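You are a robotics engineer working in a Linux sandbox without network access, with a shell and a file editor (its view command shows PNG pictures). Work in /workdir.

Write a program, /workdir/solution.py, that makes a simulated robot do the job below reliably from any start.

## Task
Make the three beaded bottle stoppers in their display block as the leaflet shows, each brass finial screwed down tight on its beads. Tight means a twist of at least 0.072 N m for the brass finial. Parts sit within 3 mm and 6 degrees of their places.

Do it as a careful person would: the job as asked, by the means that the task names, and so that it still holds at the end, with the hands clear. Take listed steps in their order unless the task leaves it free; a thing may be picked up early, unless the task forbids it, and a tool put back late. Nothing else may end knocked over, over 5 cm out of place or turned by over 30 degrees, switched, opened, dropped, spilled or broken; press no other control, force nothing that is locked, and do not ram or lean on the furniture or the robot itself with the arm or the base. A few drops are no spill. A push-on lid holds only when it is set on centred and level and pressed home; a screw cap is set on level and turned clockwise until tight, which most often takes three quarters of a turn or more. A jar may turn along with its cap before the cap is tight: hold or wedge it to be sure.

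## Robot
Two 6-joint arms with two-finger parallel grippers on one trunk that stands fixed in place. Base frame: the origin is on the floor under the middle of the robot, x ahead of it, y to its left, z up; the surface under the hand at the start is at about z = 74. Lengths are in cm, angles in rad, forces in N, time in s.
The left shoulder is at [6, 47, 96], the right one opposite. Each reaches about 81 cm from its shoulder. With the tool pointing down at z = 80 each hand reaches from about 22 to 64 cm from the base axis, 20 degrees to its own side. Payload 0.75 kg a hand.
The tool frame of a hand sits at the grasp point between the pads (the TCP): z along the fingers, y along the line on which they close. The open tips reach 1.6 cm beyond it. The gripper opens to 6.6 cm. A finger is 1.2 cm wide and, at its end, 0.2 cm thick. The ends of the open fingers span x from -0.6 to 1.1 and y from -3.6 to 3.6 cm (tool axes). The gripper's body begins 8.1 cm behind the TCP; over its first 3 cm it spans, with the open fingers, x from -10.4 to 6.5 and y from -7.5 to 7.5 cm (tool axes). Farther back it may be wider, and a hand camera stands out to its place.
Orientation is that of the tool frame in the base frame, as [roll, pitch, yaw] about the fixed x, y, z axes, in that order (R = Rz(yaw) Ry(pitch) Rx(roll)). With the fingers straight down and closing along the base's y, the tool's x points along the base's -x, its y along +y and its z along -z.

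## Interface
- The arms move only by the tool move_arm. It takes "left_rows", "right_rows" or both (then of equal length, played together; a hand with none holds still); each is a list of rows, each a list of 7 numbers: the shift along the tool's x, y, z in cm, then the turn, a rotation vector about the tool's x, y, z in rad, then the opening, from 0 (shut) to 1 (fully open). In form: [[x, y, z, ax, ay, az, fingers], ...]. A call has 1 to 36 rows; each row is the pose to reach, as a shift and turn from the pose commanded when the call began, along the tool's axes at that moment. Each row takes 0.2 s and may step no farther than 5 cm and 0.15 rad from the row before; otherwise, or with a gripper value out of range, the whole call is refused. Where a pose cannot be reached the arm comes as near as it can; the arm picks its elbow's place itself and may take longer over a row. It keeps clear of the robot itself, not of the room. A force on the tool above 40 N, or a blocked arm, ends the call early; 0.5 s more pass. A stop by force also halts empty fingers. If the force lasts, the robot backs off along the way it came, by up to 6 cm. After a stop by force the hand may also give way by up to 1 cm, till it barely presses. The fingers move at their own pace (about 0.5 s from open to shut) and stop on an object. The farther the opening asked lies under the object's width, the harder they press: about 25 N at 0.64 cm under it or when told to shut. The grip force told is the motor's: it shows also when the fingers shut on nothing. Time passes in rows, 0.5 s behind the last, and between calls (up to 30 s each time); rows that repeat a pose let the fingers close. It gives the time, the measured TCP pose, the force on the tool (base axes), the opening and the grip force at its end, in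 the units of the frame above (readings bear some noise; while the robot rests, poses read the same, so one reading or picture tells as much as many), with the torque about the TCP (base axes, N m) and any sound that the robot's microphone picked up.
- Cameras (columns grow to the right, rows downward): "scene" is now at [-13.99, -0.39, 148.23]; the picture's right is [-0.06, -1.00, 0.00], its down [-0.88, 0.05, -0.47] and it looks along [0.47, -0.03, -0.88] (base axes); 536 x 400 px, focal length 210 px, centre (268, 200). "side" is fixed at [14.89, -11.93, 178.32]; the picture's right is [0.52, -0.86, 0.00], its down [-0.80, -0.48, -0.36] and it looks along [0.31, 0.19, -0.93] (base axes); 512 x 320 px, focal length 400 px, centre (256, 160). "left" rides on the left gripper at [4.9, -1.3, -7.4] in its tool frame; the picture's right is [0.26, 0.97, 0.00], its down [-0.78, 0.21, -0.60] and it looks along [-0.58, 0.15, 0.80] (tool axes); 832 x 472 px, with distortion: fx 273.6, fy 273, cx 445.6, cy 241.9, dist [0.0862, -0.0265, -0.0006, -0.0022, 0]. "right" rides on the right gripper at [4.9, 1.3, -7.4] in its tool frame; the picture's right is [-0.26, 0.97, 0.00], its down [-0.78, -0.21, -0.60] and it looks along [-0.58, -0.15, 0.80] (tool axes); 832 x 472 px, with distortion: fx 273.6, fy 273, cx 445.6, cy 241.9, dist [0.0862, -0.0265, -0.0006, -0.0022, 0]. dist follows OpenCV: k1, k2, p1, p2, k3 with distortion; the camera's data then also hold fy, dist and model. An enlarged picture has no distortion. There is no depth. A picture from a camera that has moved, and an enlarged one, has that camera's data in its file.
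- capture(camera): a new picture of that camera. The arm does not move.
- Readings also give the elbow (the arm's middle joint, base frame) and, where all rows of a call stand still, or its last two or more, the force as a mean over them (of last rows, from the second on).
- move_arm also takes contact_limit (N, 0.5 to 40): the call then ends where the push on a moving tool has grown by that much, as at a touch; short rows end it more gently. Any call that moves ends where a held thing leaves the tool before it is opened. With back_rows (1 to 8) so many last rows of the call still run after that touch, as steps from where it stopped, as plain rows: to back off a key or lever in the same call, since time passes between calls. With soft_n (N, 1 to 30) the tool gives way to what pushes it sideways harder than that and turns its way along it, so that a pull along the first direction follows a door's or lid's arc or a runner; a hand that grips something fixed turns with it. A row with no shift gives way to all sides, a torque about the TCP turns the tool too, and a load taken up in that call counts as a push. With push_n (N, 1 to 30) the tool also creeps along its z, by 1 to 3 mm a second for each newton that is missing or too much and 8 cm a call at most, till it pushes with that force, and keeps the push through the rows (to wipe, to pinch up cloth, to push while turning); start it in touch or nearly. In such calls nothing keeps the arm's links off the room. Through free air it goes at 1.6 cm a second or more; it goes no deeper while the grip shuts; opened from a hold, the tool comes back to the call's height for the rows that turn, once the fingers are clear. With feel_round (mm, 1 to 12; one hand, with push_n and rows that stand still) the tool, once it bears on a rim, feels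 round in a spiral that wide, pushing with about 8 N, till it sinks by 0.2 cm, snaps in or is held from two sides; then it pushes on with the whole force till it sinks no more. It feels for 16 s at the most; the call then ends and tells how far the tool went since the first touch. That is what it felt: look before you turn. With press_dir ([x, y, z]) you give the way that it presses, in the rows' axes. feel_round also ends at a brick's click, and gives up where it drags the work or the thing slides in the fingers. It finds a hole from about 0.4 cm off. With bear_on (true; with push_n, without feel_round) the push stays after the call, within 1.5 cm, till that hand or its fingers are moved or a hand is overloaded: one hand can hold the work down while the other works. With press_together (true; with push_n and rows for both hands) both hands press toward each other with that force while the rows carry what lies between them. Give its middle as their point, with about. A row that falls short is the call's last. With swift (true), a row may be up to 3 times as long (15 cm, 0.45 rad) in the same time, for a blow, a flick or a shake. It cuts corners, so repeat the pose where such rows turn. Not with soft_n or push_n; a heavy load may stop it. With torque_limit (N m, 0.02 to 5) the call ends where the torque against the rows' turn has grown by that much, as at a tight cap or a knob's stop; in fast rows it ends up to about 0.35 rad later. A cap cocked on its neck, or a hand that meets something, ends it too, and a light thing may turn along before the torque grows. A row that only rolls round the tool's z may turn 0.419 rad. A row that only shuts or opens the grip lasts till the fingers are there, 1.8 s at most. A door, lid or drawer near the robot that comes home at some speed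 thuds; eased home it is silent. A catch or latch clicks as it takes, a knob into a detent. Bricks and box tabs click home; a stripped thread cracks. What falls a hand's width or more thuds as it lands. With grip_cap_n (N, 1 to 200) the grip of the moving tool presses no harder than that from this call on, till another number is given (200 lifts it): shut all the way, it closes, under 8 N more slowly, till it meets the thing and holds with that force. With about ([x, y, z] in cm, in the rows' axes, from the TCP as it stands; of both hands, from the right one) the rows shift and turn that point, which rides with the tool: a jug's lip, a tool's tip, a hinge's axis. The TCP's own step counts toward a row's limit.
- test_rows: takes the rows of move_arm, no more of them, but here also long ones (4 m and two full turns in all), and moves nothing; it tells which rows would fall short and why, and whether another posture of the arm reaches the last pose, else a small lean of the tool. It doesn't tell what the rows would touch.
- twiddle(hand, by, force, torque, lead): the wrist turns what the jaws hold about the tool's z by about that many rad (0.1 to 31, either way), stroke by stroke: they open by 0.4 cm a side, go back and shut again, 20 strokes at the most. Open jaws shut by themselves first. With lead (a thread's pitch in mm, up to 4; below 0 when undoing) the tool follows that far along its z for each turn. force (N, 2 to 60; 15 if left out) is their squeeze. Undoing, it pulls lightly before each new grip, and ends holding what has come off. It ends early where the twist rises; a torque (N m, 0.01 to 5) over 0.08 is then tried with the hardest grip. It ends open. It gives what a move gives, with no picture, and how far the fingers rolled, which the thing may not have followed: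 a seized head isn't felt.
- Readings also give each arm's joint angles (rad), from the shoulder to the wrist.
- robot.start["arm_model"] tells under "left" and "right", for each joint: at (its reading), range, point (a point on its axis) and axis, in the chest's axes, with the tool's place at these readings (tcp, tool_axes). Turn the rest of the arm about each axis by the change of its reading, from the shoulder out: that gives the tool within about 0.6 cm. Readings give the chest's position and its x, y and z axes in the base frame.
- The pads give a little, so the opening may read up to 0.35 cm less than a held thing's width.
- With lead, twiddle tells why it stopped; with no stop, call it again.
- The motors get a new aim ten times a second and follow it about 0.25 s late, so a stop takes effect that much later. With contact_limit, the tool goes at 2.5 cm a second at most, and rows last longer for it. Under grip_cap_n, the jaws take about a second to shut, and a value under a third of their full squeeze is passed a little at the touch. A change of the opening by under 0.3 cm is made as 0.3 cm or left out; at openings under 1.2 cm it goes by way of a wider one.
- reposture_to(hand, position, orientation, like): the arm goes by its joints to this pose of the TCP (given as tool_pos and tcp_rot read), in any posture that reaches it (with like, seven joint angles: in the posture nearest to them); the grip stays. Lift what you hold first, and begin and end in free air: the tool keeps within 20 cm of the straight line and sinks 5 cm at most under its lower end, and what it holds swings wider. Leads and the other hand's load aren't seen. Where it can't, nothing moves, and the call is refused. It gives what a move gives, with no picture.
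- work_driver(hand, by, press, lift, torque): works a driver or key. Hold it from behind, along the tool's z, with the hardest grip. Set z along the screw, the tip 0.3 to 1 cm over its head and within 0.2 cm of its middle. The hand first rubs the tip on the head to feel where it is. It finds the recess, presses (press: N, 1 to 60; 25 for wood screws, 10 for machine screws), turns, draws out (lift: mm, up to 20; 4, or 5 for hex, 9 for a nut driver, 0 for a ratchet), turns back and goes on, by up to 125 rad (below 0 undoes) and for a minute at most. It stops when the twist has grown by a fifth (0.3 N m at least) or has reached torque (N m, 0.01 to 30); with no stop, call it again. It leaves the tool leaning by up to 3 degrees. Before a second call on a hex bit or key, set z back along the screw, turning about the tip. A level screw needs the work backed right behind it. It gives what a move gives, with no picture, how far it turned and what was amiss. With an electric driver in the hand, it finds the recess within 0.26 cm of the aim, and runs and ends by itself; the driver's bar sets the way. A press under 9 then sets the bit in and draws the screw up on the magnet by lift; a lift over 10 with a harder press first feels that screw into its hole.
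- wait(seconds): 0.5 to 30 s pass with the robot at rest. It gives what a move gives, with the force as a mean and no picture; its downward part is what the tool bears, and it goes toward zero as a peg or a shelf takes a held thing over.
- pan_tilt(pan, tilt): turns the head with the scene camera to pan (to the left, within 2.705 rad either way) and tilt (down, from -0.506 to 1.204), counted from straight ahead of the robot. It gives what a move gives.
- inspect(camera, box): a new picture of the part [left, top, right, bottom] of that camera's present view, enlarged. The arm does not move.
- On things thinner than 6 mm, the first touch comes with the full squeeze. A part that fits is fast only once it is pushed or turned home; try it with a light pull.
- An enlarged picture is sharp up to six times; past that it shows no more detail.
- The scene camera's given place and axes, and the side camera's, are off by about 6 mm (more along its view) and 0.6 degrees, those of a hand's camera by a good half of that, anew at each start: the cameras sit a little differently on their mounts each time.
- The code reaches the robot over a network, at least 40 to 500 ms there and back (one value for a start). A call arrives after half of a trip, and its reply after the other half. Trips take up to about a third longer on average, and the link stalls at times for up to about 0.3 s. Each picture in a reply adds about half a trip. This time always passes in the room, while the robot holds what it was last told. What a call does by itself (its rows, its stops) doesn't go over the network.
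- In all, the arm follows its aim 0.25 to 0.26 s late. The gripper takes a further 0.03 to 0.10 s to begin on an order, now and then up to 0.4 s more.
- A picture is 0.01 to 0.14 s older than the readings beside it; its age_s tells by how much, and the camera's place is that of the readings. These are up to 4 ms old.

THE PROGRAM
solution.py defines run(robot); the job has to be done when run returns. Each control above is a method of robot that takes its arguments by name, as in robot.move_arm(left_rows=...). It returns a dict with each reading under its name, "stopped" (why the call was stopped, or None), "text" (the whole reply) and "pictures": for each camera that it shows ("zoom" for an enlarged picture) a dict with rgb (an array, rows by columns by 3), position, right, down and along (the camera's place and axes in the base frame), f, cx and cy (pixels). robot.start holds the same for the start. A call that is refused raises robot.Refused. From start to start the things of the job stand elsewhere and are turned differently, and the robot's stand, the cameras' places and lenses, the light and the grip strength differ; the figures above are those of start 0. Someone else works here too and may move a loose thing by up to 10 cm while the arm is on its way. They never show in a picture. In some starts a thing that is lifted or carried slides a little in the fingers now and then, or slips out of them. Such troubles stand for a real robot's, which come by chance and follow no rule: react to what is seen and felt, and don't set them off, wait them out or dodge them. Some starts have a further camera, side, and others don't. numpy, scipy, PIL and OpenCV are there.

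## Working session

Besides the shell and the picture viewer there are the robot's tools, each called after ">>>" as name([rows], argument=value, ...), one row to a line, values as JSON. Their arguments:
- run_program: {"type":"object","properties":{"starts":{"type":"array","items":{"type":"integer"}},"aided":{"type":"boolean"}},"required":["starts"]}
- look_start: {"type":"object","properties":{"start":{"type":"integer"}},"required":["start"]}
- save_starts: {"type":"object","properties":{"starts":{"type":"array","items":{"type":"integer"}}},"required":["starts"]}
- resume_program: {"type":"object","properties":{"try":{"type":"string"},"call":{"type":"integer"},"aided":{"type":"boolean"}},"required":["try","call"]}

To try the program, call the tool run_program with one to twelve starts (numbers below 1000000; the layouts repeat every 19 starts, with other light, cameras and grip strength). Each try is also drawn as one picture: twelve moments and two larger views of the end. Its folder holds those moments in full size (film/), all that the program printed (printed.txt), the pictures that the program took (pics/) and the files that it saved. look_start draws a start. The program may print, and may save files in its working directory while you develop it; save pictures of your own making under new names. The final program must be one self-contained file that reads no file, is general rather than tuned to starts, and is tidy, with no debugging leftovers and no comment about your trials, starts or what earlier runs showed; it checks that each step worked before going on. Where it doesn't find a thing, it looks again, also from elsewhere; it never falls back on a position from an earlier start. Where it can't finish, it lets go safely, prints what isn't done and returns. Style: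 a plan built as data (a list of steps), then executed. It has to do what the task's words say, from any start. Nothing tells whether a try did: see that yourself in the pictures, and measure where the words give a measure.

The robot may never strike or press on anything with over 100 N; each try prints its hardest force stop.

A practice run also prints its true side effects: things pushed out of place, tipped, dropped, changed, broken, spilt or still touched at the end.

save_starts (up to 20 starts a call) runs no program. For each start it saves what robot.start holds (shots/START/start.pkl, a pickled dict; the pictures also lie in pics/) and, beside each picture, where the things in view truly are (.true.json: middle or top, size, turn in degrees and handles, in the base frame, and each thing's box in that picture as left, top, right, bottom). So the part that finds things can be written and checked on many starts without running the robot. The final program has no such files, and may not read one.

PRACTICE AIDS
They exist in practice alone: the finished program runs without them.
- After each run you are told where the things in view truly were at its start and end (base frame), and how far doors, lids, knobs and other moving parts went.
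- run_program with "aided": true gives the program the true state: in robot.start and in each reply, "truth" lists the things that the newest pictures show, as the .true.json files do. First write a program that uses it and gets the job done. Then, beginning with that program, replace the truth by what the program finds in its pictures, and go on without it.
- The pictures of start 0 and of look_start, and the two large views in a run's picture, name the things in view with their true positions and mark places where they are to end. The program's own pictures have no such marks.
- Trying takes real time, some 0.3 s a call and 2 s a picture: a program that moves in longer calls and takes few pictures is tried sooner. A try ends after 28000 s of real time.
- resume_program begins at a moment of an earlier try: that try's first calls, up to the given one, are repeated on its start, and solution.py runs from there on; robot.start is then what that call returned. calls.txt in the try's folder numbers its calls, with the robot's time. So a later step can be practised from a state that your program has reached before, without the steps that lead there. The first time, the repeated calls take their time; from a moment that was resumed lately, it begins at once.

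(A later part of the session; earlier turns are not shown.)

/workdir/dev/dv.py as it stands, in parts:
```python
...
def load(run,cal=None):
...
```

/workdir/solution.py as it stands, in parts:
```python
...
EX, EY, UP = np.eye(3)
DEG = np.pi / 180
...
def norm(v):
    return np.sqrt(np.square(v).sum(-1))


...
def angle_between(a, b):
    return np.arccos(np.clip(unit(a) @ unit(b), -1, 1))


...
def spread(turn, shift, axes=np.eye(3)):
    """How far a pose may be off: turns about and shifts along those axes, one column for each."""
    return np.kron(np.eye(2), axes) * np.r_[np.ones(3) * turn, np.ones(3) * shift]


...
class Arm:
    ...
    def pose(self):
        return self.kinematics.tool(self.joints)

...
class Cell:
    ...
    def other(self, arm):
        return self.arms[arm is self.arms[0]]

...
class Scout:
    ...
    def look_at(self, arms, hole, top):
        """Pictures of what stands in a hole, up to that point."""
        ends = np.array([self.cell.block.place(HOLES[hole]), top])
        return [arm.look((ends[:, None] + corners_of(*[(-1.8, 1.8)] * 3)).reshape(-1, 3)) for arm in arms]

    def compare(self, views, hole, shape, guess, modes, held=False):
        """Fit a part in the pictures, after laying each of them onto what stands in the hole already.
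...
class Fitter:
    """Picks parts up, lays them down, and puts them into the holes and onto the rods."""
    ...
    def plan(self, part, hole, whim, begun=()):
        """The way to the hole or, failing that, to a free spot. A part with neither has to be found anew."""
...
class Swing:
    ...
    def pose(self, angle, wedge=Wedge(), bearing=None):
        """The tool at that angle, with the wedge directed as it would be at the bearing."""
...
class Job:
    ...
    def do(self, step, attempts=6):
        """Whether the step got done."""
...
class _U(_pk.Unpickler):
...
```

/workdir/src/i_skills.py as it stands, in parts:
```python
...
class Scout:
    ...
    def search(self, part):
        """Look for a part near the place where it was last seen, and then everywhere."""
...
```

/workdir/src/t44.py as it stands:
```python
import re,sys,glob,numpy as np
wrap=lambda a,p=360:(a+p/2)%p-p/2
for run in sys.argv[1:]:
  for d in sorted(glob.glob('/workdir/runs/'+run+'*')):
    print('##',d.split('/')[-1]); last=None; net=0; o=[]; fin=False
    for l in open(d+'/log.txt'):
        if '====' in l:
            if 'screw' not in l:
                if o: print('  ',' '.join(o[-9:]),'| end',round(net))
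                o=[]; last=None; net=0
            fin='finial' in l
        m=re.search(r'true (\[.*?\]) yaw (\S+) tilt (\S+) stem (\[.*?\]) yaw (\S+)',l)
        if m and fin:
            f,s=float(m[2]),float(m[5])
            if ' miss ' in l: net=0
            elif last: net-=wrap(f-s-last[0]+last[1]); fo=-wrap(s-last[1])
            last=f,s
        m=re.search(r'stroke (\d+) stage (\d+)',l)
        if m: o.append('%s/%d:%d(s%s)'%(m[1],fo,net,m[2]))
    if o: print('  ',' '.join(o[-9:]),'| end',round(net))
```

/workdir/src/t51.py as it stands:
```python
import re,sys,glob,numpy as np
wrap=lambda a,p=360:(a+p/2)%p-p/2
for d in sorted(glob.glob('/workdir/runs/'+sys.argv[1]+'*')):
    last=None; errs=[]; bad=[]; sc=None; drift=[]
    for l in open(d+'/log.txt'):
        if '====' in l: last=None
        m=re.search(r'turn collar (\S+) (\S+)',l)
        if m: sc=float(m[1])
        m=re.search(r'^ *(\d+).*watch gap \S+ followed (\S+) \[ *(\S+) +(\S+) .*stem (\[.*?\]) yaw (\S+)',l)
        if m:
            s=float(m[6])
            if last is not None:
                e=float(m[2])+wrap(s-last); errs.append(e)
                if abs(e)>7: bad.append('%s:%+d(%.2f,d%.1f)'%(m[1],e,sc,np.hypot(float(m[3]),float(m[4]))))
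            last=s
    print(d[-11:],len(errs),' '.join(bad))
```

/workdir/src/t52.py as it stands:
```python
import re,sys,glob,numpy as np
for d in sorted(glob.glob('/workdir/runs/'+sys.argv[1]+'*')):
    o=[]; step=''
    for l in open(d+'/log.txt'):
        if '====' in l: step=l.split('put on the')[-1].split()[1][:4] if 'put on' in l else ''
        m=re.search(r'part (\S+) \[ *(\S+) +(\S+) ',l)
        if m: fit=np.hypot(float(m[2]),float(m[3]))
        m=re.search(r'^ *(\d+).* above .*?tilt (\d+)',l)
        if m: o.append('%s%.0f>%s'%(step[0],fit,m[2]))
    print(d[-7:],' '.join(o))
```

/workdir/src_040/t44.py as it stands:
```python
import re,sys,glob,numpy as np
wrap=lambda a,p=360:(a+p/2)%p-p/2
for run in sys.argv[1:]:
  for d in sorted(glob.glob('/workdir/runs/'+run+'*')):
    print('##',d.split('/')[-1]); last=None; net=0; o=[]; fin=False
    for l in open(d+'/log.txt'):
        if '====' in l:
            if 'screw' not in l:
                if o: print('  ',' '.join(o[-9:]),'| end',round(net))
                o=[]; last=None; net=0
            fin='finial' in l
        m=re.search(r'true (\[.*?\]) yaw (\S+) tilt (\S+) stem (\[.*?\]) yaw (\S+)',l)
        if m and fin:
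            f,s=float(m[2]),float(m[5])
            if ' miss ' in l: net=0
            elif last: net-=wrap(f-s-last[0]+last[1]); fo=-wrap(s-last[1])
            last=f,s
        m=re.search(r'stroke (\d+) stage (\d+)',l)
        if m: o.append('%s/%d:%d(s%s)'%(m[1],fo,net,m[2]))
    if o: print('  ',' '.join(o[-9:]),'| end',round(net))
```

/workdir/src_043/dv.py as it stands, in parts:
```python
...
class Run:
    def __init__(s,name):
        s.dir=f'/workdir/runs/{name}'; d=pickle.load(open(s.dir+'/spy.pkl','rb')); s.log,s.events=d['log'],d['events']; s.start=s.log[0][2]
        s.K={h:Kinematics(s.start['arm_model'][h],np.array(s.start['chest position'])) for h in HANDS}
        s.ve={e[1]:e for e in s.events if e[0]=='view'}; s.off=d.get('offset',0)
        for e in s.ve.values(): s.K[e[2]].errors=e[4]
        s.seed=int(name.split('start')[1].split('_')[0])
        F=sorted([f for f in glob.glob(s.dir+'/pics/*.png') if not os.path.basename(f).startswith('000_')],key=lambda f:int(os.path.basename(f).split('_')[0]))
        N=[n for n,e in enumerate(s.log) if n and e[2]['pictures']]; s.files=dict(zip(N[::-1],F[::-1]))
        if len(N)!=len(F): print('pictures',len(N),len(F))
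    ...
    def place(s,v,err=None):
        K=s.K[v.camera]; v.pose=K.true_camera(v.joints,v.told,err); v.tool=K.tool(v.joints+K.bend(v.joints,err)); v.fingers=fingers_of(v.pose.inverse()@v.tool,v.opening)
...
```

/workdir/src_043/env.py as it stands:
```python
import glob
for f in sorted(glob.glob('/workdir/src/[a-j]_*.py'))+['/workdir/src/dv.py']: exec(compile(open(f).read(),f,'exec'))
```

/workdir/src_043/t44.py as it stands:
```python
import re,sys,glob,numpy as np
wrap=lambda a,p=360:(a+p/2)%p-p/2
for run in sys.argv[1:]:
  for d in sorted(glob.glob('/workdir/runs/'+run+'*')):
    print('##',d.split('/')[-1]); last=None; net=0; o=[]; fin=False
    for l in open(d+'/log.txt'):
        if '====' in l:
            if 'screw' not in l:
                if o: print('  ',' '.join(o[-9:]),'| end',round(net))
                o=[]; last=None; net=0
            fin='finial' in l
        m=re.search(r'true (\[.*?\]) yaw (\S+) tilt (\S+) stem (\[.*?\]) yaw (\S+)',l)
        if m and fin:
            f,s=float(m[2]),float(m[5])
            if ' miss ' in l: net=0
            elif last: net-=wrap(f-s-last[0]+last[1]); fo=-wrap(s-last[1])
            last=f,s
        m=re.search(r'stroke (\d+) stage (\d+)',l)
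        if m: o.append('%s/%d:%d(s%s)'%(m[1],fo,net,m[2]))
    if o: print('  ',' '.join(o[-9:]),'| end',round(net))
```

```bash
cd /workdir/src; python3 t51.py 046; python3 t44.py 046_start86; grep -n "STEP 18" /workdir/runs/046_start86/log.txt; awk '/STEP 18/,0' /workdir/runs/046_start86/log.txt | grep -E "turn|watch|stroke" | tail -64 | cut -c1-190
```

```text
046_start78 139 
046_start80 111 
046_start81 113 
046_start86 118 375:+181(0.55,d0.1) 801:+60(0.65,d0.1) 890:+104(0.29,d0.3) 892:+75(0.67,d0.3) 936:+14(0.22,d0.7) 938:+81(0.20,d0.7) 944:+11(0.34,d0.8) 955:+13(0.46,d0.8) 970:+50(0.33,d0.8) 974:+12(0.44,d0.7)
046_start87 140 
046_start88 117 800:+60(0.74,d0.2)
046_start89 44 
046_start90 132 545:+60(0.72,d0.3) 916:+59(0.74,d0.4)
046_start91 75 
046_start92 112 470:-120(0.71,d0.2)
046_start93 176 951:+60(0.63,d0.2)
046_start94 107 
## 046_start86
   98/0:1823(s1) 98/1:1920(s1) 98/0:2014(s1) 98/0:2104(s1) 98/0:2175(s1) 98/0:2178(s1) 45/0:2178(s2) 45/0:2179(s3) 45/0:2179(s4) | end 2179
   105/0:1718(s1) 105/0:1821(s1) 105/0:1925(s1) 105/0:2028(s1) 105/0:2129(s1) 105/1:2173(s1) 45/0:2174(s2) 45/0:2176(s3) 45/0:2176(s4) | end 2177
   105/0:1279(s3) 105/0:1388(s4) 105/0:1496(s5) 45/0:1539(s2) 105/0:1642(s3) 105/0:1749(s4) 45/-1:1790(s5) 45/0:1839(s2) 45/-1:1882(s3) | end 1888
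907: 778 1375.0 ==== STEP 18 screw down the brass finial (right stopper) cpu 255
 917 1622.2   stroke 105 stage 5 followed 0 spare 240
 919 1625.6    turn collar 0.47 59
 919 1625.6    turn cube 0.69 1
 919 1625.6    watch gap 0.28 followed -1 [-0.71 -0.23  0.21]  | true [51.4, -6.1, 87.2] yaw -150.0 tilt 0 stem [51.4, -6.1, 81.5] yaw -103.0 tilt 0
 926 1637.2    turn collar 0.48 1
 926 1637.2    turn cube 0.6 1
 926 1637.2    watch gap 0.27 followed 1 [-0.72 -0.33  0.33]  | true [51.4, -6.2, 87.2] yaw 167.0 tilt 0 stem [51.4, -6.2, 81.5] yaw -103.0 tilt 0
 926 1637.2   stroke 45 stage 2 followed 1 spare 240
 928 1640.2    turn collar 0.63 0
 928 1640.2    turn cube 0.67 -4
 928 1640.2    watch gap 0.26 followed -0 [-0.58 -0.29  0.34]  | true [51.4, -6.2, 87.2] yaw 167.0 tilt 0 stem [51.4, -6.2, 81.5] yaw -103.0 tilt 0
 936 1655.2    turn collar 0.22 15
 936 1655.2    turn cube 0.65 1
 936 1655.2    watch gap 0.25 followed 15 [-0.59 -0.29  0.33]  | true [51.4, -6.2, 87.1] yaw 63.0 tilt 0 stem [51.4, -6.2, 81.5] yaw -104.0 tilt 0
 936 1655.2   stroke 105 stage 3 followed 15 spare 120
 938 1657.7    turn collar 0.2 21
 938 1657.7    turn cube 0.75 2
 938 1657.7    watch gap 0.23 followed 81 [-0.63 -0.35  0.34]  | true [51.4, -6.2, 87.1] yaw 63.0 tilt 0 stem [51.4, -6.2, 81.5] yaw -104.0 tilt 0
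 944 1670.7    turn collar 0.34 10
 944 1670.7    turn cube 0.7 0
 944 1670.7    watch gap 0.21 followed 10 [-0.65 -0.38  0.32]  | true [51.4, -6.2, 87.1] yaw -43.0 tilt 0 stem [51.4, -6.2, 81.5] yaw -103.0 tilt 0
 944 1670.7   stroke 105 stage 4 followed 10 spare 120
 946 1672.8    turn collar 0.32 3
 946 1672.8    turn cube 0.69 0
 946 1672.8    watch gap 0.19 followed 3 [-0.58 -0.26  0.27]  | true [51.4, -6.2, 87.1] yaw -43.0 tilt 0 stem [51.4, -6.2, 81.5] yaw -103.0 tilt 0
 953 1684.0    turn collar 0.31 59
 953 1684.0    turn cube 0.67 0
 953 1684.0    watch gap 0.19 followed -1 [-0.71 -0.38  0.27]  | true [51.4, -6.3, 87.1] yaw -84.0 tilt 0 stem [51.4, -6.3, 81.5] yaw -103.0 tilt 0
 953 1684.0   stroke 45 stage 5 followed -1 spare 74
 955 1686.4    turn collar 0.46 13
 955 1686.4    turn cube 0.6 92
 955 1686.4    watch gap 0.19 followed 13 [-0.71 -0.28  0.23]  | true [51.4, -6.3, 87.1] yaw -84.0 tilt 0 stem [51.4, -6.3, 81.5] yaw -103.0 tilt 0
 961 1696.7    turn collar 0.46 1
 961 1696.7    turn cube 0.65 -1
 961 1696.7    watch gap 0.16 followed 1 [-0.7  -0.28  0.25]  | true [51.4, -6.2, 87.1] yaw -134.0 tilt 0 stem [51.4, -6.2, 81.5] yaw -104.0 tilt 0
 961 1696.7   stroke 45 stage 2 followed 1 spare 30
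 963 1699.0    turn collar 0.38 -1
 963 1699.0    turn cube 0.67 89
 963 1699.0    watch gap 0.18 followed -1 [-0.68 -0.33  0.25]  | true [51.4, -6.2, 87.1] yaw -134.0 tilt 0 stem [51.4, -6.2, 81.5] yaw -104.0 tilt 0
 970 1710.3    turn collar 0.33 50
 970 1710.3    turn cube 0.67 90
 970 1710.3    watch gap 0.17 followed 50 [-0.71 -0.3   0.28]  | true [51.3, -6.2, 87.1] yaw -177.0 tilt 0 stem [51.3, -6.2, 81.5] yaw -104.0 tilt 0
 970 1710.3   stroke 45 stage 3 followed 50 spare 0
 972 1710.3    turn collar 0.31 0
 972 1710.3    turn cube 0.68 0
 972 1710.3    watch gap 0.14 followed -0 [-0.62 -0.16  0.23]  | true [51.3, -6.2, 87.1] yaw -177.0 tilt 0 stem [51.3, -6.2, 81.5] yaw -104.0 tilt 0
 974 1714.2    turn collar 0.44 12
 974 1714.2    turn cube 0.63 91
 974 1714.2    watch gap 0.13 followed 12 [-0.69 -0.23  0.24]  | true [51.3, -6.2, 87.1] yaw -177.0 tilt 0 stem [51.3, -6.2, 81.5] yaw -104.0 tilt 0
 981 1723.0    turn collar 0.44 8
 981 1723.0    turn cube 0.73 12
 981 1723.0    watch gap 0.14 followed 8 [-0.66 -0.24  0.2 ]  | true [51.4, -6.2, 87.1] yaw 166.0 tilt 0 stem [51.4, -6.2, 81.5] yaw -116.0 tilt 0
 983 1723.0    turn collar 0.44 0
 983 1723.0    turn cube 0.7 0
 983 1723.0    watch gap 0.11 followed -0 [-0.52 -0.13  0.17]  | true [51.4, -6.2, 87.1] yaw 166.0 tilt 0 stem [51.4, -6.2, 81.5] yaw -116.0 tilt 0
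 985 1726.8    turn collar 0.48 62
 985 1726.8    turn cube 0.66 1
 985 1726.8    watch gap 0.12 followed 2 [-0.72 -0.22  0.23]  | true [51.4, -6.2, 87.1] yaw 166.0 tilt 0 stem [51.4, -6.2, 81.5] yaw -116.0 tilt 0
 993 1735.8    turn collar 0.46 3
 993 1735.8    turn cube 0.74 3
 993 1735.8    watch gap 0.12 followed 3 [-0.57 -0.2   0.2 ]  | true [51.4, -6.2, 87.1] yaw 161.0 tilt 0 stem [51.4, -6.2, 81.5] yaw -120.0 tilt 0
 995 1735.8    turn collar 0.46 0
 995 1735.8    turn cube 0.74 0
 995 1735.8    watch gap 0.10 followed 0 [-0.49 -0.14  0.18]  | true [51.4, -6.2, 87.1] yaw 161.0 tilt 0 stem [51.4, -6.2, 81.5] yaw -120.0 tilt 0
```

```bash
cd /workdir/src; cat > t56.py <<'EOF'
import re,sys,glob,numpy as np
wrap=lambda a,p=360:(a+p/2)%p-p/2
rows=[]
for run in sys.argv[1:]:
  for d in sorted(glob.glob('/workdir/runs/'+run+'*')):
    last=None
    for l in open(d+'/log.txt'):
        if '====' in l: last=None
        m=re.search(r'turn collar (\S+) (\S+)',l)
        if m: sc,tc=float(m[1]),float(m[2])
        m=re.search(r'turn cube (\S+) (\S+)',l)
        if m: sq,tq=float(m[1]),float(m[2])
        m=re.search(r'^ *(\d+).*watch gap (\S+) followed (\S+) \[ *(\S+) +(\S+) .*stem (\[.*?\]) yaw (\S+)',l)
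        if m:
            s=float(m[7])
            if last is not None:
                t=-wrap(s-last); rows.append((d[-11:],int(m[1]),t,round(wrap(tc-t,60)),sc,round(wrap(tq-t,90)),sq,float(m[2])))
            last=s
print(len(rows), 'turning', sum(abs(r[2])>9 for r in rows))
for r in rows:
    if abs(r[3])>7 or abs(r[5])>7 or r[2]<-7: print(r)
EOF
python3 t56.py 046
```

```text
1384 turning 216
('046_start78', 978, 21.0, 0, 0.82, -10, 0.7, 0.11)
('046_start78', 980, -0.0, 0, 0.72, 20, 0.67, 0.11)
('046_start78', 986, 45.0, -1, 0.67, -10, 0.74, 0.12)
('046_start78', 1162, -8.0, 0, 0.68, 4, 0.67, 0.42)
('046_start80', 228, -9.0, 0, 0.7, 1, 0.78, 0.45)
('046_start80', 663, 45.0, 0, 0.63, 12, 0.55, 0.14)
('046_start80', 966, 41.0, 5, 0.39, -9, 0.54, 0.08)
('046_start80', 968, -0.0, 0, 0.34, 9, 0.75, 0.08)
('046_start80', 996, 88.0, 1, 0.62, -9, 0.75, 0.13)
('046_start81', 261, -1.0, 0, 0.63, -8, 0.61, 0.44)
('046_start81', 579, -5.0, 0, 0.75, -14, 0.59, 0.39)
('046_start81', 591, -2.0, 0, 0.73, 18, 0.68, 0.34)
('046_start81', 885, -9.0, 1, 0.66, 1, 0.75, 0.45)
('046_start86', 334, -0.0, 0, 0.61, 9, 0.6, 0.07)
('046_start86', 339, 20.0, 0, 0.6, -13, 0.62, 0.09)
('046_start86', 356, -0.0, 0, 0.65, -16, 0.59, 0.09)
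('046_start86', 358, -0.0, 0, 0.55, 14, 0.67, 0.08)
('046_start86', 375, -13.0, 1, 0.55, 4, 0.71, 0.08)
('046_start86', 519, -0.0, 0, 0.56, -10, 0.59, 0.48)
('046_start86', 801, -11.0, 0, 0.65, 0, 0.76, 0.47)
('046_start86', 890, -0.0, -16, 0.29, 0, 0.8, 0.27)
('046_start86', 892, -0.0, 15, 0.67, -2, 0.7, 0.28)
('046_start86', 936, 1.0, 14, 0.22, 0, 0.65, 0.25)
('046_start86', 938, -0.0, 21, 0.2, 2, 0.75, 0.23)
('046_start86', 944, -1.0, 11, 0.34, 1, 0.7, 0.21)
('046_start86', 955, -0.0, 13, 0.46, 2, 0.6, 0.19)
('046_start86', 970, -0.0, -10, 0.33, 0, 0.67, 0.17)
('046_start86', 974, -0.0, 12, 0.44, 1, 0.63, 0.13)
('046_start88', 793, -0.0, 0, 0.66, 12, 0.56, 0.06)
('046_start88', 800, -12.0, 0, 0.74, -14, 0.8, 0.04)
('046_start90', 545, -2.0, 0, 0.72, -19, 0.63, 0.5)
('046_start90', 547, -0.0, 0, 0.71, 19, 0.73, 0.48)
('046_start90', 692, 1.0, 0, 0.69, -12, 0.65, 0.2)
('046_start90', 694, -0.0, -1, 0.6, 8, 0.73, 0.22)
('046_start90', 710, 4.0, 0, 0.69, 11, 0.57, 0.17)
('046_start90', 730, -0.0, 1, 0.63, -10, 0.59, 0.19)
('046_start90', 738, 15.0, 1, 0.49, 10, 0.76, 0.2)
('046_start90', 896, -9.0, 1, 0.72, 1, 0.53, 0.47)
('046_start90', 916, 1.0, -1, 0.74, -20, 0.56, 0.41)
('046_start90', 922, -0.0, 1, 0.74, 20, 0.73, 0.4)
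('046_start90', 1043, 24.0, 0, 0.64, -17, 0.56, 0.09)
('046_start90', 1048, 6.0, 0, 0.6, 21, 0.72, 0.08)
('046_start90', 1067, -8.0, 1, 0.6, 1, 0.81, 0.05)
('046_start91', 196, 52.0, 0, 0.73, -13, 0.57, 0.45)
('046_start91', 198, -0.0, 0, 0.7, 8, 0.69, 0.44)
('046_start92', 470, 120.0, 0, 0.71, -15, 0.62, 0.08)
('046_start92', 474, -0.0, 0, 0.73, 16, 0.8, 0.09)
('046_start92', 495, -0.0, 0, 0.64, 14, 0.47, 0.1)
('046_start92', 503, 45.0, 0, 0.64, -9, 0.69, 0.09)
('046_start92', 735, 56.0, 0, 0.68, 9, 0.78, 0.18)
('046_start93', 951, -10.0, 0, 0.63, 1, 0.7, 0.45)
('046_start93', 1177, 1.0, 0, 0.37, -8, 0.55, 0.17)
('046_start94', 489, 50.0, -2, 0.41, 13, 0.56, 0.5)
('046_start94', 491, -0.0, 2, 0.44, -17, 0.7, 0.48)
```

```bash
cd /workdir/src; python3 t52.py 046; grep -n -B12 -A25 "TROUBLE" /workdir/runs/046_start89/log.txt | head -90 | cut -c1-200
```

```text
start78 s1>1 c1>0 c4>1 r1>2 b2>2 f2>2 s1>0 c2>2 r3>2 b1>1 f3>3 s1>0 c2>1 r2>2 b1>1 f1>1
start80 s2>1 c1>0 r1>1 r5>5 b0>1 f1>1 s1>1 s1>1 c1>2 r2>177 b1>2 f1>1 s1>0 c2>1 r3>2 b1>179 f1>1
start81 s1>0 c1>1 r3>2 b2>2 f0>1 s1>0 c1>1 r0>1 b1>1 f2>3 s0>0 c3>4 r3>2 b0>1 f1>2
start86 s1>0 c2>1 r2>2 b0>0 f2>2 s0>1 c1>1 r1>2 b1>1 f3>3 s1>0 c2>2 r1>0 b1>1 f1>2
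start87 s0>0 c1>1 r1>0 b1>0 f1>1 s1>0 c1>1 r2>2 b1>1 f1>1 s1>0 c1>2 r1>1 b4>1 f1>2
start88 s1>0 c2>2 r2>2 b6>4 f1>1 s1>1 c5>175 r7>6 b1>1 f2>2 s2>1 c5>5 r0>0 b8>1 b1>0 f2>2
start89 s2>2 c2>1 r4>5 b2>3 f1>1 s1>1 c6>7
start90 s2>1 c1>1 r0>0 b1>2 f1>1 s0>1 c4>4 r4>4 b0>1 f2>2 s1>1 c3>1 r3>3 b1>1 f2>3
start91 s0>0 c2>2 r1>0 b1>1 f3>3 s3>0 c1>0 r1>1 b0>1 f2>2
start92 s1>0 c2>2 r0>0 b2>2 f1>0 s2>0 c3>4 r1>1 b1>1 f1>0 s1>0 c5>0 r2>1 b1>1 f2>2
start93 s1>0 c1>1 r1>1 b1>1 f1>1 s1>0 s4>1 c1>1 r1>2 b2>2 f3>3 s2>0 s2>0 s5>0 c2>1 r1>1 b2>4 f2>1
start94 s0>1 c1>1 r3>3 b1>2 f2>2 s3>1 s3>0 c6>179 r3>3 b3>2 f1>2 s1>1 c2>2 r2>0 b1>2 f3>3
70- 123  236.6    above [ 0.04 -0.11  0.47]  | true [56.8, -3.9, 87.5] yaw -122.0 tilt 1 stem [56.9, -4.0, 81.5] yaw -90.0 tilt 1
71- 124  238.4    lowered [ 0.03  0.14 -0.02] [-2.3, 2.2, 1.9]
72- 126  238.4    base [(0.75, array([-0.15,  0.16, -0.02])), (0.65, array([-0.04, -0.16,  0.25]))]
73- 126  238.4    part 0.75 [ 0.82 -0.07  0.34 -0.01 -0.01  0.02]
74- 126  238.4    miss [ 0.06  0.11 -0.86]  | true [56.9, -3.9, 86.8] yaw -121.0 tilt 1 stem [57.0, -4.0, 81.5] yaw -90.0 tilt 0
75- 127  242.4    lowered [ 0.02 -0.04  0.14] [1.9, -2.7, 1.3]
76- 131  245.6    base [(0.77, array([-0.12,  0.12, -0.02])), (0.68, array([ 0.12, -0.06,  0.17]))]
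77- 131  245.6    part 0.76 [ 0.64 -0.63  0.78 -0.07  0.01  0.12]
78- 131  245.6    confirm 0.76 [-0.07  0.01  0.12]  | true [56.9, -4.1, 81.7] yaw -121.0 tilt 0 stem [57.0, -4.0, 81.5] yaw -90.0 tilt 0
79- 131  245.6 ==== STEP 3 put on the yellow round (middle stopper) cpu 103
80- 131  245.6 way yellow round R(45,30) >(45,30)
81- 136  261.3 examine yellow round [(-0.03, 'white round'), (0.02, 'yellow round'), (-0.07, 'white barrel'), (-0.09, 'brass finial'), (-0.09, 'brass finial'), (-0.09, 'brass finial')] [47.18  3.03 75
82: 136  261.3 TROUBLE put on the yellow round (middle stopper) the yellow round is not where it was 
83- 152  295.1 spot? [47.5   8.25 75.76] 0.85 ['brass', 'yellow'] {'round': 0.67, 'finial': 0.34}
84- 152  295.1 spot? [ 55.25 -26.5   75.76] 0.2 ['brass', 'white', 'yellow'] {'round': 0.26, 'barrel': 0.11, 'finial': 0.08}
85- 152  295.1 spot? [ 55.5  -13.    79.96] 0.16 ['brass', 'yellow'] {'round': 0.16, 'finial': 0.2}
86- 152  295.1 spot? [59.5   6.5  79.96] 0.16 ['brass', 'yellow'] {'round': 0.13, 'finial': 0.16}
87- 152  295.1 spot? [ 60.   -27.75  75.76] 0.15 ['brass', 'yellow'] {'round': 0.25, 'finial': 0.23}
88- 152  295.1 spot? [ 60.   -21.5   75.76] 0.15 ['brass', 'yellow'] {'round': 0.23, 'finial': 0.24}
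89- 152  295.1 spot? [ 42.75 -25.    75.76] 0.15 ['brass', 'yellow'] {'round': 0.23, 'finial': 0.47}
90- 152  295.1 way yellow round L(0,40) >(-45,40)
91- 157  327.8 examine yellow round [(0.77, 'yellow round'), (0.35, 'brass finial'), (0.35, 'brass finial'), (0.35, 'brass finial')] [47.58  8.55 75.68] [ 0.11  0.15 -0.16] [0. 0. 1.]
92- 157  327.8 way yellow round L(0,45) >(-45,45)
93- 162  339.1 gripped yellow round 2.02 [ 0.54 -0.05  0.92] [0.22 0.   0.95]
94- 166  345.2    base [(0.68, array([-0.17,  0.13,  0.02])), (0.63, array([-0.07, -0.31,  0.32]))]
95- 166  345.2    part 0.7 [ 0.9   4.01  0.54 -0.17  0.36 -0.09]
96- 169  350.6    above [-0.06 -0.03  0.11]  | true [57.0, -4.0, 87.9] yaw 157.0 tilt 5 stem [57.0, -4.0, 81.5] yaw -91.0 tilt 0
97- 170  352.5    lowered [-0.08  0.06 -0.25] [-2.1, 2.6, 1.7]
98- 172  352.5    base [(0.72, array([-0.25,  0.16,  0.04])), (0.57, array([-0.13, -0.21,  0.33]))]
99- 172  352.5    part 0.77 [-1.63 -5.46  0.25 -0.01 -0.01 -0.  ]
100- 172  352.5    miss [ 0.06  0.01 -1.18]  | true [56.8, -3.9, 86.5] yaw 157.0 tilt 4 stem [56.9, -4.0, 81.5] yaw -90.0 tilt 1
101- 173  355.9    lowered [-0.04 -0.05  0.1 ] [-5.5, 4.0, 0.6]
102- 177  359.1    base [(0.69, array([-0.13,  0.08,  0.01])), (0.65, array([ 0.11, -0.05,  0.2 ]))]
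103- 177  359.1    part 0.79 [ 0.31 -0.15 -0.02 -0.07  0.01  0.12]
104- 177  359.1    confirm 0.79 [-0.07  0.01  0.12]  | true [56.9, -4.0, 83.5] yaw 158.0 tilt 0 stem [57.0, -4.0, 81.5] yaw -90.0 tilt 0
105- 177  359.1 ==== STEP 4 put on the teal barrel (middle stopper) cpu 130
106- 177  359.1 way teal barrel R(60,30) >(45,30)
107- 182  374.3 examine teal barrel [(0.3, 'teal cube'), (0.77, 'teal barrel')] [43.79  9.3  75.83] [-0.03 -0.07  0.02] [0. 0. 1.]
--
530- 493 1016.5 way teal cube L(-41,30) >(-51,30)
531- 495 1024.3 examine teal cube [(0.82, 'teal cube')] [36.98 -3.64 75.73] [0.05 0.04 0.  ] [0. 0. 1.]
532- 495 1024.3 way teal cube L(-41,30) >(-51,30)
533- 500 1032.8 gripped teal cube 1.79 [0.42 0.11 1.04] [ 0.22 -0.    0.95]
534- 504 1037.8    base [(0.5, array([-0.02,  0.09, -0.06])), (0.41, array([ 0.14, -0.03,  0.16]))]
535- 504 1037.8    part 0.6 [-4.94 -3.73 -1.13 -0.1   0.31 -0.06]
536- 506 1042.2    above [-0.09 -0.06  0.06]  | true [57.0, 3.2, 87.9] yaw 39.0 tilt 7 stem [56.9, 3.1, 81.5] yaw -137.0 tilt 0
537- 507 1044.0    lowered [ 0.04  0.04 -0.14] [8.2, -6.3, -0.8]
538- 509 1044.0    base [(0.44, array([-0.04,  0.14,  0.04])), (0.4, array([-0.  , -0.04,  0.24]))]
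539- 509 1044.0    part 0.62 [-1.14 -0.97  1.09 -0.04  0.05  0.03]
540- 509 1044.0    miss [ 0.04  0.02 -1.11]  | true [57.0, 3.1, 86.5] yaw 39.0 tilt 7 stem [56.9, 3.1, 81.5] yaw -137.0 tilt 0
541- 510 1048.1    lowered [ 0.2  -0.16  0.73] [-1.6, 2.1, 2.0]
542: 510 1048.1 TROUBLE put on the teal cube (left stopper) the left hand can't reach [57.2  3.5 87.5] 
543: 512 1050.3 TROUBLE put on the teal cube (left stopper) the left hand can't reach [57.4  3.3 87.8] 
544: 514 1052.4 TROUBLE put on the teal cube (left stopper) the left hand can't reach [57.4  3.4 87.8] 
545: 516 1054.5 TROUBLE put on the teal cube (left stopper) the left hand can't reach [57.4  3.4 87.8] 
546: 518 1056.7 TROUBLE put on the teal cube (left stopper) the left hand can't reach [57.4  3.4 87.8] 
547: 520 1058.8 TROUBLE put on the teal cube (left stopper) the left hand can't reach [57.4  3.4 87.8] 
548- 521 1059.9 ==== STEP 9 put on the white round (left stopper) cpu 213
549- 521 1059.9 ==== STEP 10 put on the pink barrel (left stopper) cpu 213
550- 521 1059.9 ==== STEP 11 put on the brass finial (left stopper) cpu 213
551- 521 1059.9 ==== STEP 12 screw down the brass finial (left stopper) cpu 213
552- 521 1059.9 ==== STEP 13 put on the steel stem (right stopper) cpu 213
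553: 522 1061.0 TROUBLE put on the steel stem (right stopper) the left hand can't reach [57.4  3.4 87.8] 
554: 524 1063.1 TROUBLE put on the steel stem (right stopper) the left hand can't reach [57.4  3.4 87.8] 
555: 526 1065.2 TROUBLE put on the steel stem (right stopper) the left hand can't reach [57.4  3.4 87.8] 
556: 528 1067.4 TROUBLE put on the steel stem (right stopper) the left hand can't reach [57.4  3.4 87.8] 
557: 530 1069.6 TROUBLE put on the steel stem (right stopper) the left hand can't reach [57.4  3.4 87.8] 
558: 532 1071.7 TROUBLE put on the steel stem (right stopper) the left hand can't reach [57.4  3.4 87.8] 
559- 533 1072.8 ==== STEP 14 put on the pink cube (right stopper) cpu 213
560- 533 1072.8 ==== STEP 15 put on the blue round (right stopper) cpu 213
561- 533 1072.8 ==== STEP 16 put on the white barrel (right stopper) cpu 213
562- 533 1072.8 ==== STEP 17 put on the brass finial (right stopper) cpu 213
563- 533 1072.8 ==== STEP 18 screw down the brass finial (right stopper) cpu 213
564- 533 1072.8 ==== STEP 19 stand clear cpu 213
565: 534 1074.0 TROUBLE stand clear the left hand can't reach [57.4  3.4 87.8] 
566: 536 1076.1 TROUBLE stand clear the left hand can't reach [57.4  3.4 87.8] 
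567: 538 1078.2 TROUBLE stand clear the left hand can't reach [57.4  3.4 87.8] 
568: 540 1080.4 TROUBLE stand clear the left hand can't reach [57.4  3.4 87.8] 
569: 542 1082.6 TROUBLE stand clear the left hand can't reach [57.4  3.4 87.8] 
570: 544 1084.7 TROUBLE stand clear the left hand can't reach [57.4  3.4 87.8] 
571- 545 1085.8 ==== END
```

```bash
cd /workdir/src; cat t55.py; python3 t55.py 046 | head -30 | cut -c1-260; sed -n 1,153p c_shapes.py | grep -n -E "^[A-Z_]+ ?(,|=)" | cut -c1-220
```

```text
exec(open('/workdir/src/env.py').read())
import re
for d in sorted(glob.glob('/workdir/runs/046*')+glob.glob('/workdir/runs/038*')):
    L=pickle.load(open(d+'/spy.pkl','rb'))['log']; st=L[0][2]
    K={h:Kinematics(st['arm_model'][h],np.array(st['chest position'])) for h in HANDS}; q={h:K[h].joints_of(st[h+'_joint angles']) for h in HANDS}; cross=[]
    for n,(name,k,r) in enumerate(L):
        if name in('move_arm','reposture_to'):
            h='left' if 'left_rows' in k or k.get('hand')=='left' else 'right'
            q1=K[h].joints_of(r[h+'_joint angles'])
            if name=='move_arm' and q1[4]*q[h][4]<0: cross.append(n)
            if 'out of reach' in r['text']:
                print('  ',d[-11:],n,len(k[h+'_rows']),q[h],q1,re.search(r'row \d+.*?\)',r['text'])[0][-45:],'next',L[n+1][0],L[n+2][0])
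                if n==453: print(r['text'][:700])
            q[h]=q1
    print(d[-11:],'crossings',len(cross),'repost',sum(e[0]=='reposture_to' for e in L))
038_start57 crossings 8 repost 2
038_start58 crossings 8 repost 2
038_start60 crossings 10 repost 2
038_start63 crossings 10 repost 2
038_start64 crossings 12 repost 2
038_start65 crossings 14 repost 2
038_start66 crossings 18 repost 2
038_start72 crossings 12 repost 2
038_start74 crossings 8 repost 2
   046_start78 201 20 [ 0.88  0.88  1.57  0.95 -0.81 -0.59] [ 0.35  0.25  1.94  0.8  -0.01 -0.89]  this posture; short by 1.8 cm and 0.035 rad) next move_arm reposture_to
046_start78 crossings 7 repost 3
046_start80 crossings 16 repost 2
046_start81 crossings 10 repost 2
   046_start86 453 19 [ 0.01  0.14  2.6   2.06 -0.55 -0.89] [-0.29  0.34  2.05  1.33  0.   -0.67]  this posture; short by 1.5 cm and 0.035 rad) next move_arm move_arm
clock: 795.5
left_tool_pos: [53.81, 32.67, 86.03]
left_tcp_rot: [2.613, 0.571, 2.026]
left_force: [-3.4, 1.1, 1.1]
left_wrist_torque: [-0.09, -0.01, -0.05]
left_opening: 1.57
left_finger_force: 30.5
left_joint angles: [0.291, 0.337, 0.0, 2.047, -1.335, 0.0, 0.67]
left_elbow: [20.92, 42.5, 122.31]
left hand out of reach, approached as far as the arm can: row 9 (row 9: the arm can't take that pose from this posture; short by 1.5 cm and 0.035 rad)
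right_tool_pos: [31.98, -40.96, 102.48]
right_tcp_rot: [-3.079, 0.986, -1.955]
right_force: [-0.5, -0.6, 0.6]
right_wrist_torque: [0.01, 0.01, -0.01]
right_opening: 6.58
right_finger_force: 0.1
95:CUBE = Shape("cube", [Body(rounded_box(np.array([0.925, 0.925, 0.895]), 0.1))], bore(0.29),
97:ROUND = Shape("round", [Body(lathe(arc(1.146, 0, -0.9, 0.9, 9)))], bore(0.345),
99:BARREL = Shape("barrel", [Body(lathe([(0.755, 0.9 * end), (0.865, 0.785 * end), (0.865, 0.54 * end), (0.81, 0.45 * end)]))
102:FINIAL = Shape("finial", [Body(lathe([(0.81, -0.85), (0.81, 0.15)] + [(r, 0.15 + 0.77 * z) for r, z in arc(0.795, 0, 0.2, 1.45, 6)]))],
104:STEM = Shape("stem", [Body(lathe([(1.5, -1.9), (1.5, -0.7)], 6)), Body(lathe([(0.19, -0.7), (0.19, 5.33)], 16)),
108:COLLAR, ROD = Shape("collar", STEM.bodies[:1]), Shape("rod", STEM.bodies[1:2])
109:HOLES = np.outer([7, 0, -7], EY)
110:BLOCK = Shape("block", [Body(corners_of((-3.16, 3.16), (-10.98, 10.98), (-3.55, 0)), 0.4),
113:BOARD = Shape("board", [Body(corners_of((-16, 16), (-40, 40), (-1.2, -0.2)), 1.0),
115:TABLE = Shape("table", [Body(corners_of((-45, 45), (-150, 150), (-9, 0)), 99)], padding=0)
116:LEAFLET = Shape("leaflet", [Body(corners_of((0, 0.2), (-21, 21), (0.25, 30.25)), 1.0)], padding=0.4)
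117:REST = Shape("rest", [Body(corners_of((0, 1.3), (-1.2, 1.2), (-4.6, 3.2)), 9)], padding=0)
118:FINGERS = [Shape("finger", [
```

```bash
cd /workdir/src; cp ../solution.py /workdir/sol046.py; cp -r /workdir/src /workdir/src_046; cat > rp.py <<'EOF'
# replay steps of a logged run offline (with the build given)
import os,sys,glob,pickle
os.makedirs('/tmp/rp%d'%os.getpid(),exist_ok=True); os.chdir('/tmp/rp%d'%os.getpid())
exec(compile(open(os.environ.get('BUILD','/workdir/sol046.py')).read(),'build','exec'))
_spy_note=note
exec(open('/workdir/src/dv.py').read())
def note(*a): pass
def shot(*a): pass
def check(*a): pass
class Off(BaseException): pass
class Replay(Spy):
    def __init__(s,run): s.run=run; s.start=run.start; s.events=[]; s.n=0; s.last=run.start; s.Refused=ZeroDivisionError
    def __getattr__(s,name):
        if name.startswith('__'): raise AttributeError(name)
        def f(**k):
            s.n+=1; nm,_,r=s.run.log[s.n]
            if nm!=name: raise Off(f'{s.n} {nm} {name}')
            r=dict(r); r['pictures']={c:dict(p,rgb=np.array(Image.open(s.run.files[s.n]).convert('RGB'))) for c,p in r['pictures'].items()}
            s.last={**s.last,**r}; return r
        return f
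def replay(run,k):
    global SPY,JOB
    SPY=Replay(run); SPY.n,(JOB,plan,_,_)=_U(open(f'{run.dir}/ck/{k:02d}.pkl','rb')).load()
    try: JOB.do(plan[k])
    except Off as e:
        if e.args: print('off',k,e)
EOF
cat > t57.py <<'EOF'
exec(open('/workdir/src/rp.py').read())
import copy
_sight=Fitter.sight
def sight(self,arm,part,hole):
    n=SPY.n; shape,held=part.shape,arm.pose@arm.load[1]
    views=self.scout.look_at([arm,self.cell.other(arm)],hole,held.place(shape.top*UP)); o=[]
    for play in (spread([0,0,.03],.2),spread([0.03, 0.07, 0.03], [0.2, 0.12, 0.2], arm.pose.R)):
        _,s,p=self.scout.compare(views,hole,shape,held,play,held=True); o.append((s,p))
    T=[t for t in SPY.last.get('truth') or [] if shape.name in t['name']]
    t=min(T,key=lambda t:norm(np.array(t['centre'])-held.p),default=None)
    print(R.dir[-7:],n,shape.name,'fixed %.2f free %.2f gain %.2f'%(o[0][0],o[1][0],o[1][0]-o[0][0]),'guess tilt %.0f fit tilt %.0f'%(angle_between(held.axis,UP)/DEG,angle_between(o[1][1].axis,UP)/DEG),'true',t and min(t['tilt'],180-t['tilt']),'dp',o[0][1].p-o[1][1].p,flush=True)
    raise Off()
Fitter.sight=sight
for name in sys.argv[1:]:
    R=Run('046_start'+name)
    for k in (2,3,4,5,8,9,10,11,14,15,16,17):
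        if os.path.exists(f'{R.dir}/ck/{k+1:02d}.pkl'): replay(R,k)
EOF
(python3 t57.py 88 90 94 > /tmp/t57a.txt 2>&1 &) ; (python3 t57.py 89 92 87 80 > /tmp/t57b.txt 2>&1 &); sleep 45; cat /tmp/t57a.txt /tmp/t57b.txt
```

```text
start88 220 cube fixed 0.68 free 0.75 gain 0.07 guess tilt 0 fit tilt 2 true 0 dp [0.   0.01 0.03]
start88 245 round fixed 0.66 free 0.68 gain 0.02 guess tilt 0 fit tilt 2 true 1 dp [ 0.03 -0.   -0.03]
start88 269 barrel fixed 0.35 free 0.45 gain 0.09 guess tilt 0 fit tilt 5 true 0 dp [-0.02  0.11  0.02]
start88 288 finial fixed 0.66 free 0.63 gain -0.03 guess tilt 0 fit tilt 1 true 0 dp [ 0.02  0.   -0.01]
start89 117 cube fixed 0.72 free 0.77 gain 0.05 guess tilt 1 fit tilt 0 true 0 dp [-0.    0.02  0.01]
put on the yellow round (middle stopper): the yellow round is not where it was
off 3 159 move_arm inspect
start89 189 barrel fixed 0.39 free 0.40 gain 0.01 guess tilt 0 fit tilt 4 true 1 dp [-0.07 -0.05  0.  ]
start89 209 finial fixed 0.64 free 0.65 gain 0.00 guess tilt 0 fit tilt 1 true 0 dp [0.   0.01 0.01]
start89 502 cube fixed 0.54 free 0.62 gain 0.08 guess tilt 0 fit tilt 6 true 1 dp [ 0.01  0.02 -0.01]
put on the white round (left stopper): the left hand can't reach [57.4  3.4 87.8]
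put on the white round (left stopper): the left hand can't reach [57.4  3.4 87.8]
put on the white round (left stopper): the left hand can't reach [57.4  3.4 87.8]
put on the white round (left stopper): the left hand can't reach [57.4  3.4 87.8]
put on the white round (left stopper): the left hand can't reach [57.4  3.4 87.8]
put on the white round (left stopper): the left hand can't reach [57.4  3.4 87.8]
put on the pink barrel (left stopper): the left hand can't reach [57.4  3.4 87.8]
put on the pink barrel (left stopper): the left hand can't reach [57.4  3.4 87.8]
put on the pink barrel (left stopper): the left hand can't reach [57.4  3.4 87.8]
put on the pink barrel (left stopper): the left hand can't reach [57.4  3.4 87.8]
put on the pink barrel (left stopper): the left hand can't reach [57.4  3.4 87.8]
put on the pink barrel (left stopper): the left hand can't reach [57.4  3.4 87.8]
put on the brass finial (left stopper): the left hand can't reach [57.4  3.4 87.8]
put on the brass finial (left stopper): the left hand can't reach [57.4  3.4 87.8]
put on the brass finial (left stopper): the left hand can't reach [57.4  3.4 87.8]
put on the brass finial (left stopper): the left hand can't reach [57.4  3.4 87.8]
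put on the brass finial (left stopper): the left hand can't reach [57.4  3.4 87.8]
put on the brass finial (left stopper): the left hand can't reach [57.4  3.4 87.8]
put on the pink cube (right stopper): the left hand can't reach [57.4  3.4 87.8]
put on the pink cube (right stopper): the left hand can't reach [57.4  3.4 87.8]
put on the pink cube (right stopper): the left hand can't reach [57.4  3.4 87.8]
put on the pink cube (right stopper): the left hand can't reach [57.4  3.4 87.8]
put on the pink cube (right stopper): the left hand can't reach [57.4  3.4 87.8]
put on the pink cube (right stopper): the left hand can't reach [57.4  3.4 87.8]
put on the blue round (right stopper): the left hand can't reach [57.4  3.4 87.8]
put on the blue round (right stopper): the left hand can't reach [57.4  3.4 87.8]
put on the blue round (right stopper): the left hand can't reach [57.4  3.4 87.8]
put on the blue round (right stopper): the left hand can't reach [57.4  3.4 87.8]
put on the blue round (right stopper): the left hand can't reach [57.4  3.4 87.8]
put on the blue round (right stopper): the left hand can't reach [57.4  3.4 87.8]
put on the white barrel (right stopper): the left hand can't reach [57.4  3.4 87.8]
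put on the white barrel (right stopper): the left hand can't reach [57.4  3.4 87.8]
put on the white barrel (right stopper): the left hand can't reach [57.4  3.4 87.8]
put on the white barrel (right stopper): the left hand can't reach [57.4  3.4 87.8]
put on the white barrel (right stopper): the left hand can't reach [57.4  3.4 87.8]
put on the white barrel (right stopper): the left hand can't reach [57.4  3.4 87.8]
put on the brass finial (right stopper): the left hand can't reach [57.4  3.4 87.8]
put on the brass finial (right stopper): the left hand can't reach [57.4  3.4 87.8]
put on the brass finial (right stopper): the left hand can't reach [57.4  3.4 87.8]
put on the brass finial (right stopper): the left hand can't reach [57.4  3.4 87.8]
put on the brass finial (right stopper): the left hand can't reach [57.4  3.4 87.8]
put on the brass finial (right stopper): the left hand can't reach [57.4  3.4 87.8]
start92 201 cube fixed 0.71 free 0.69 gain -0.02 guess tilt 0 fit tilt 2 true 0 dp [-0.01  0.    0.01]
```

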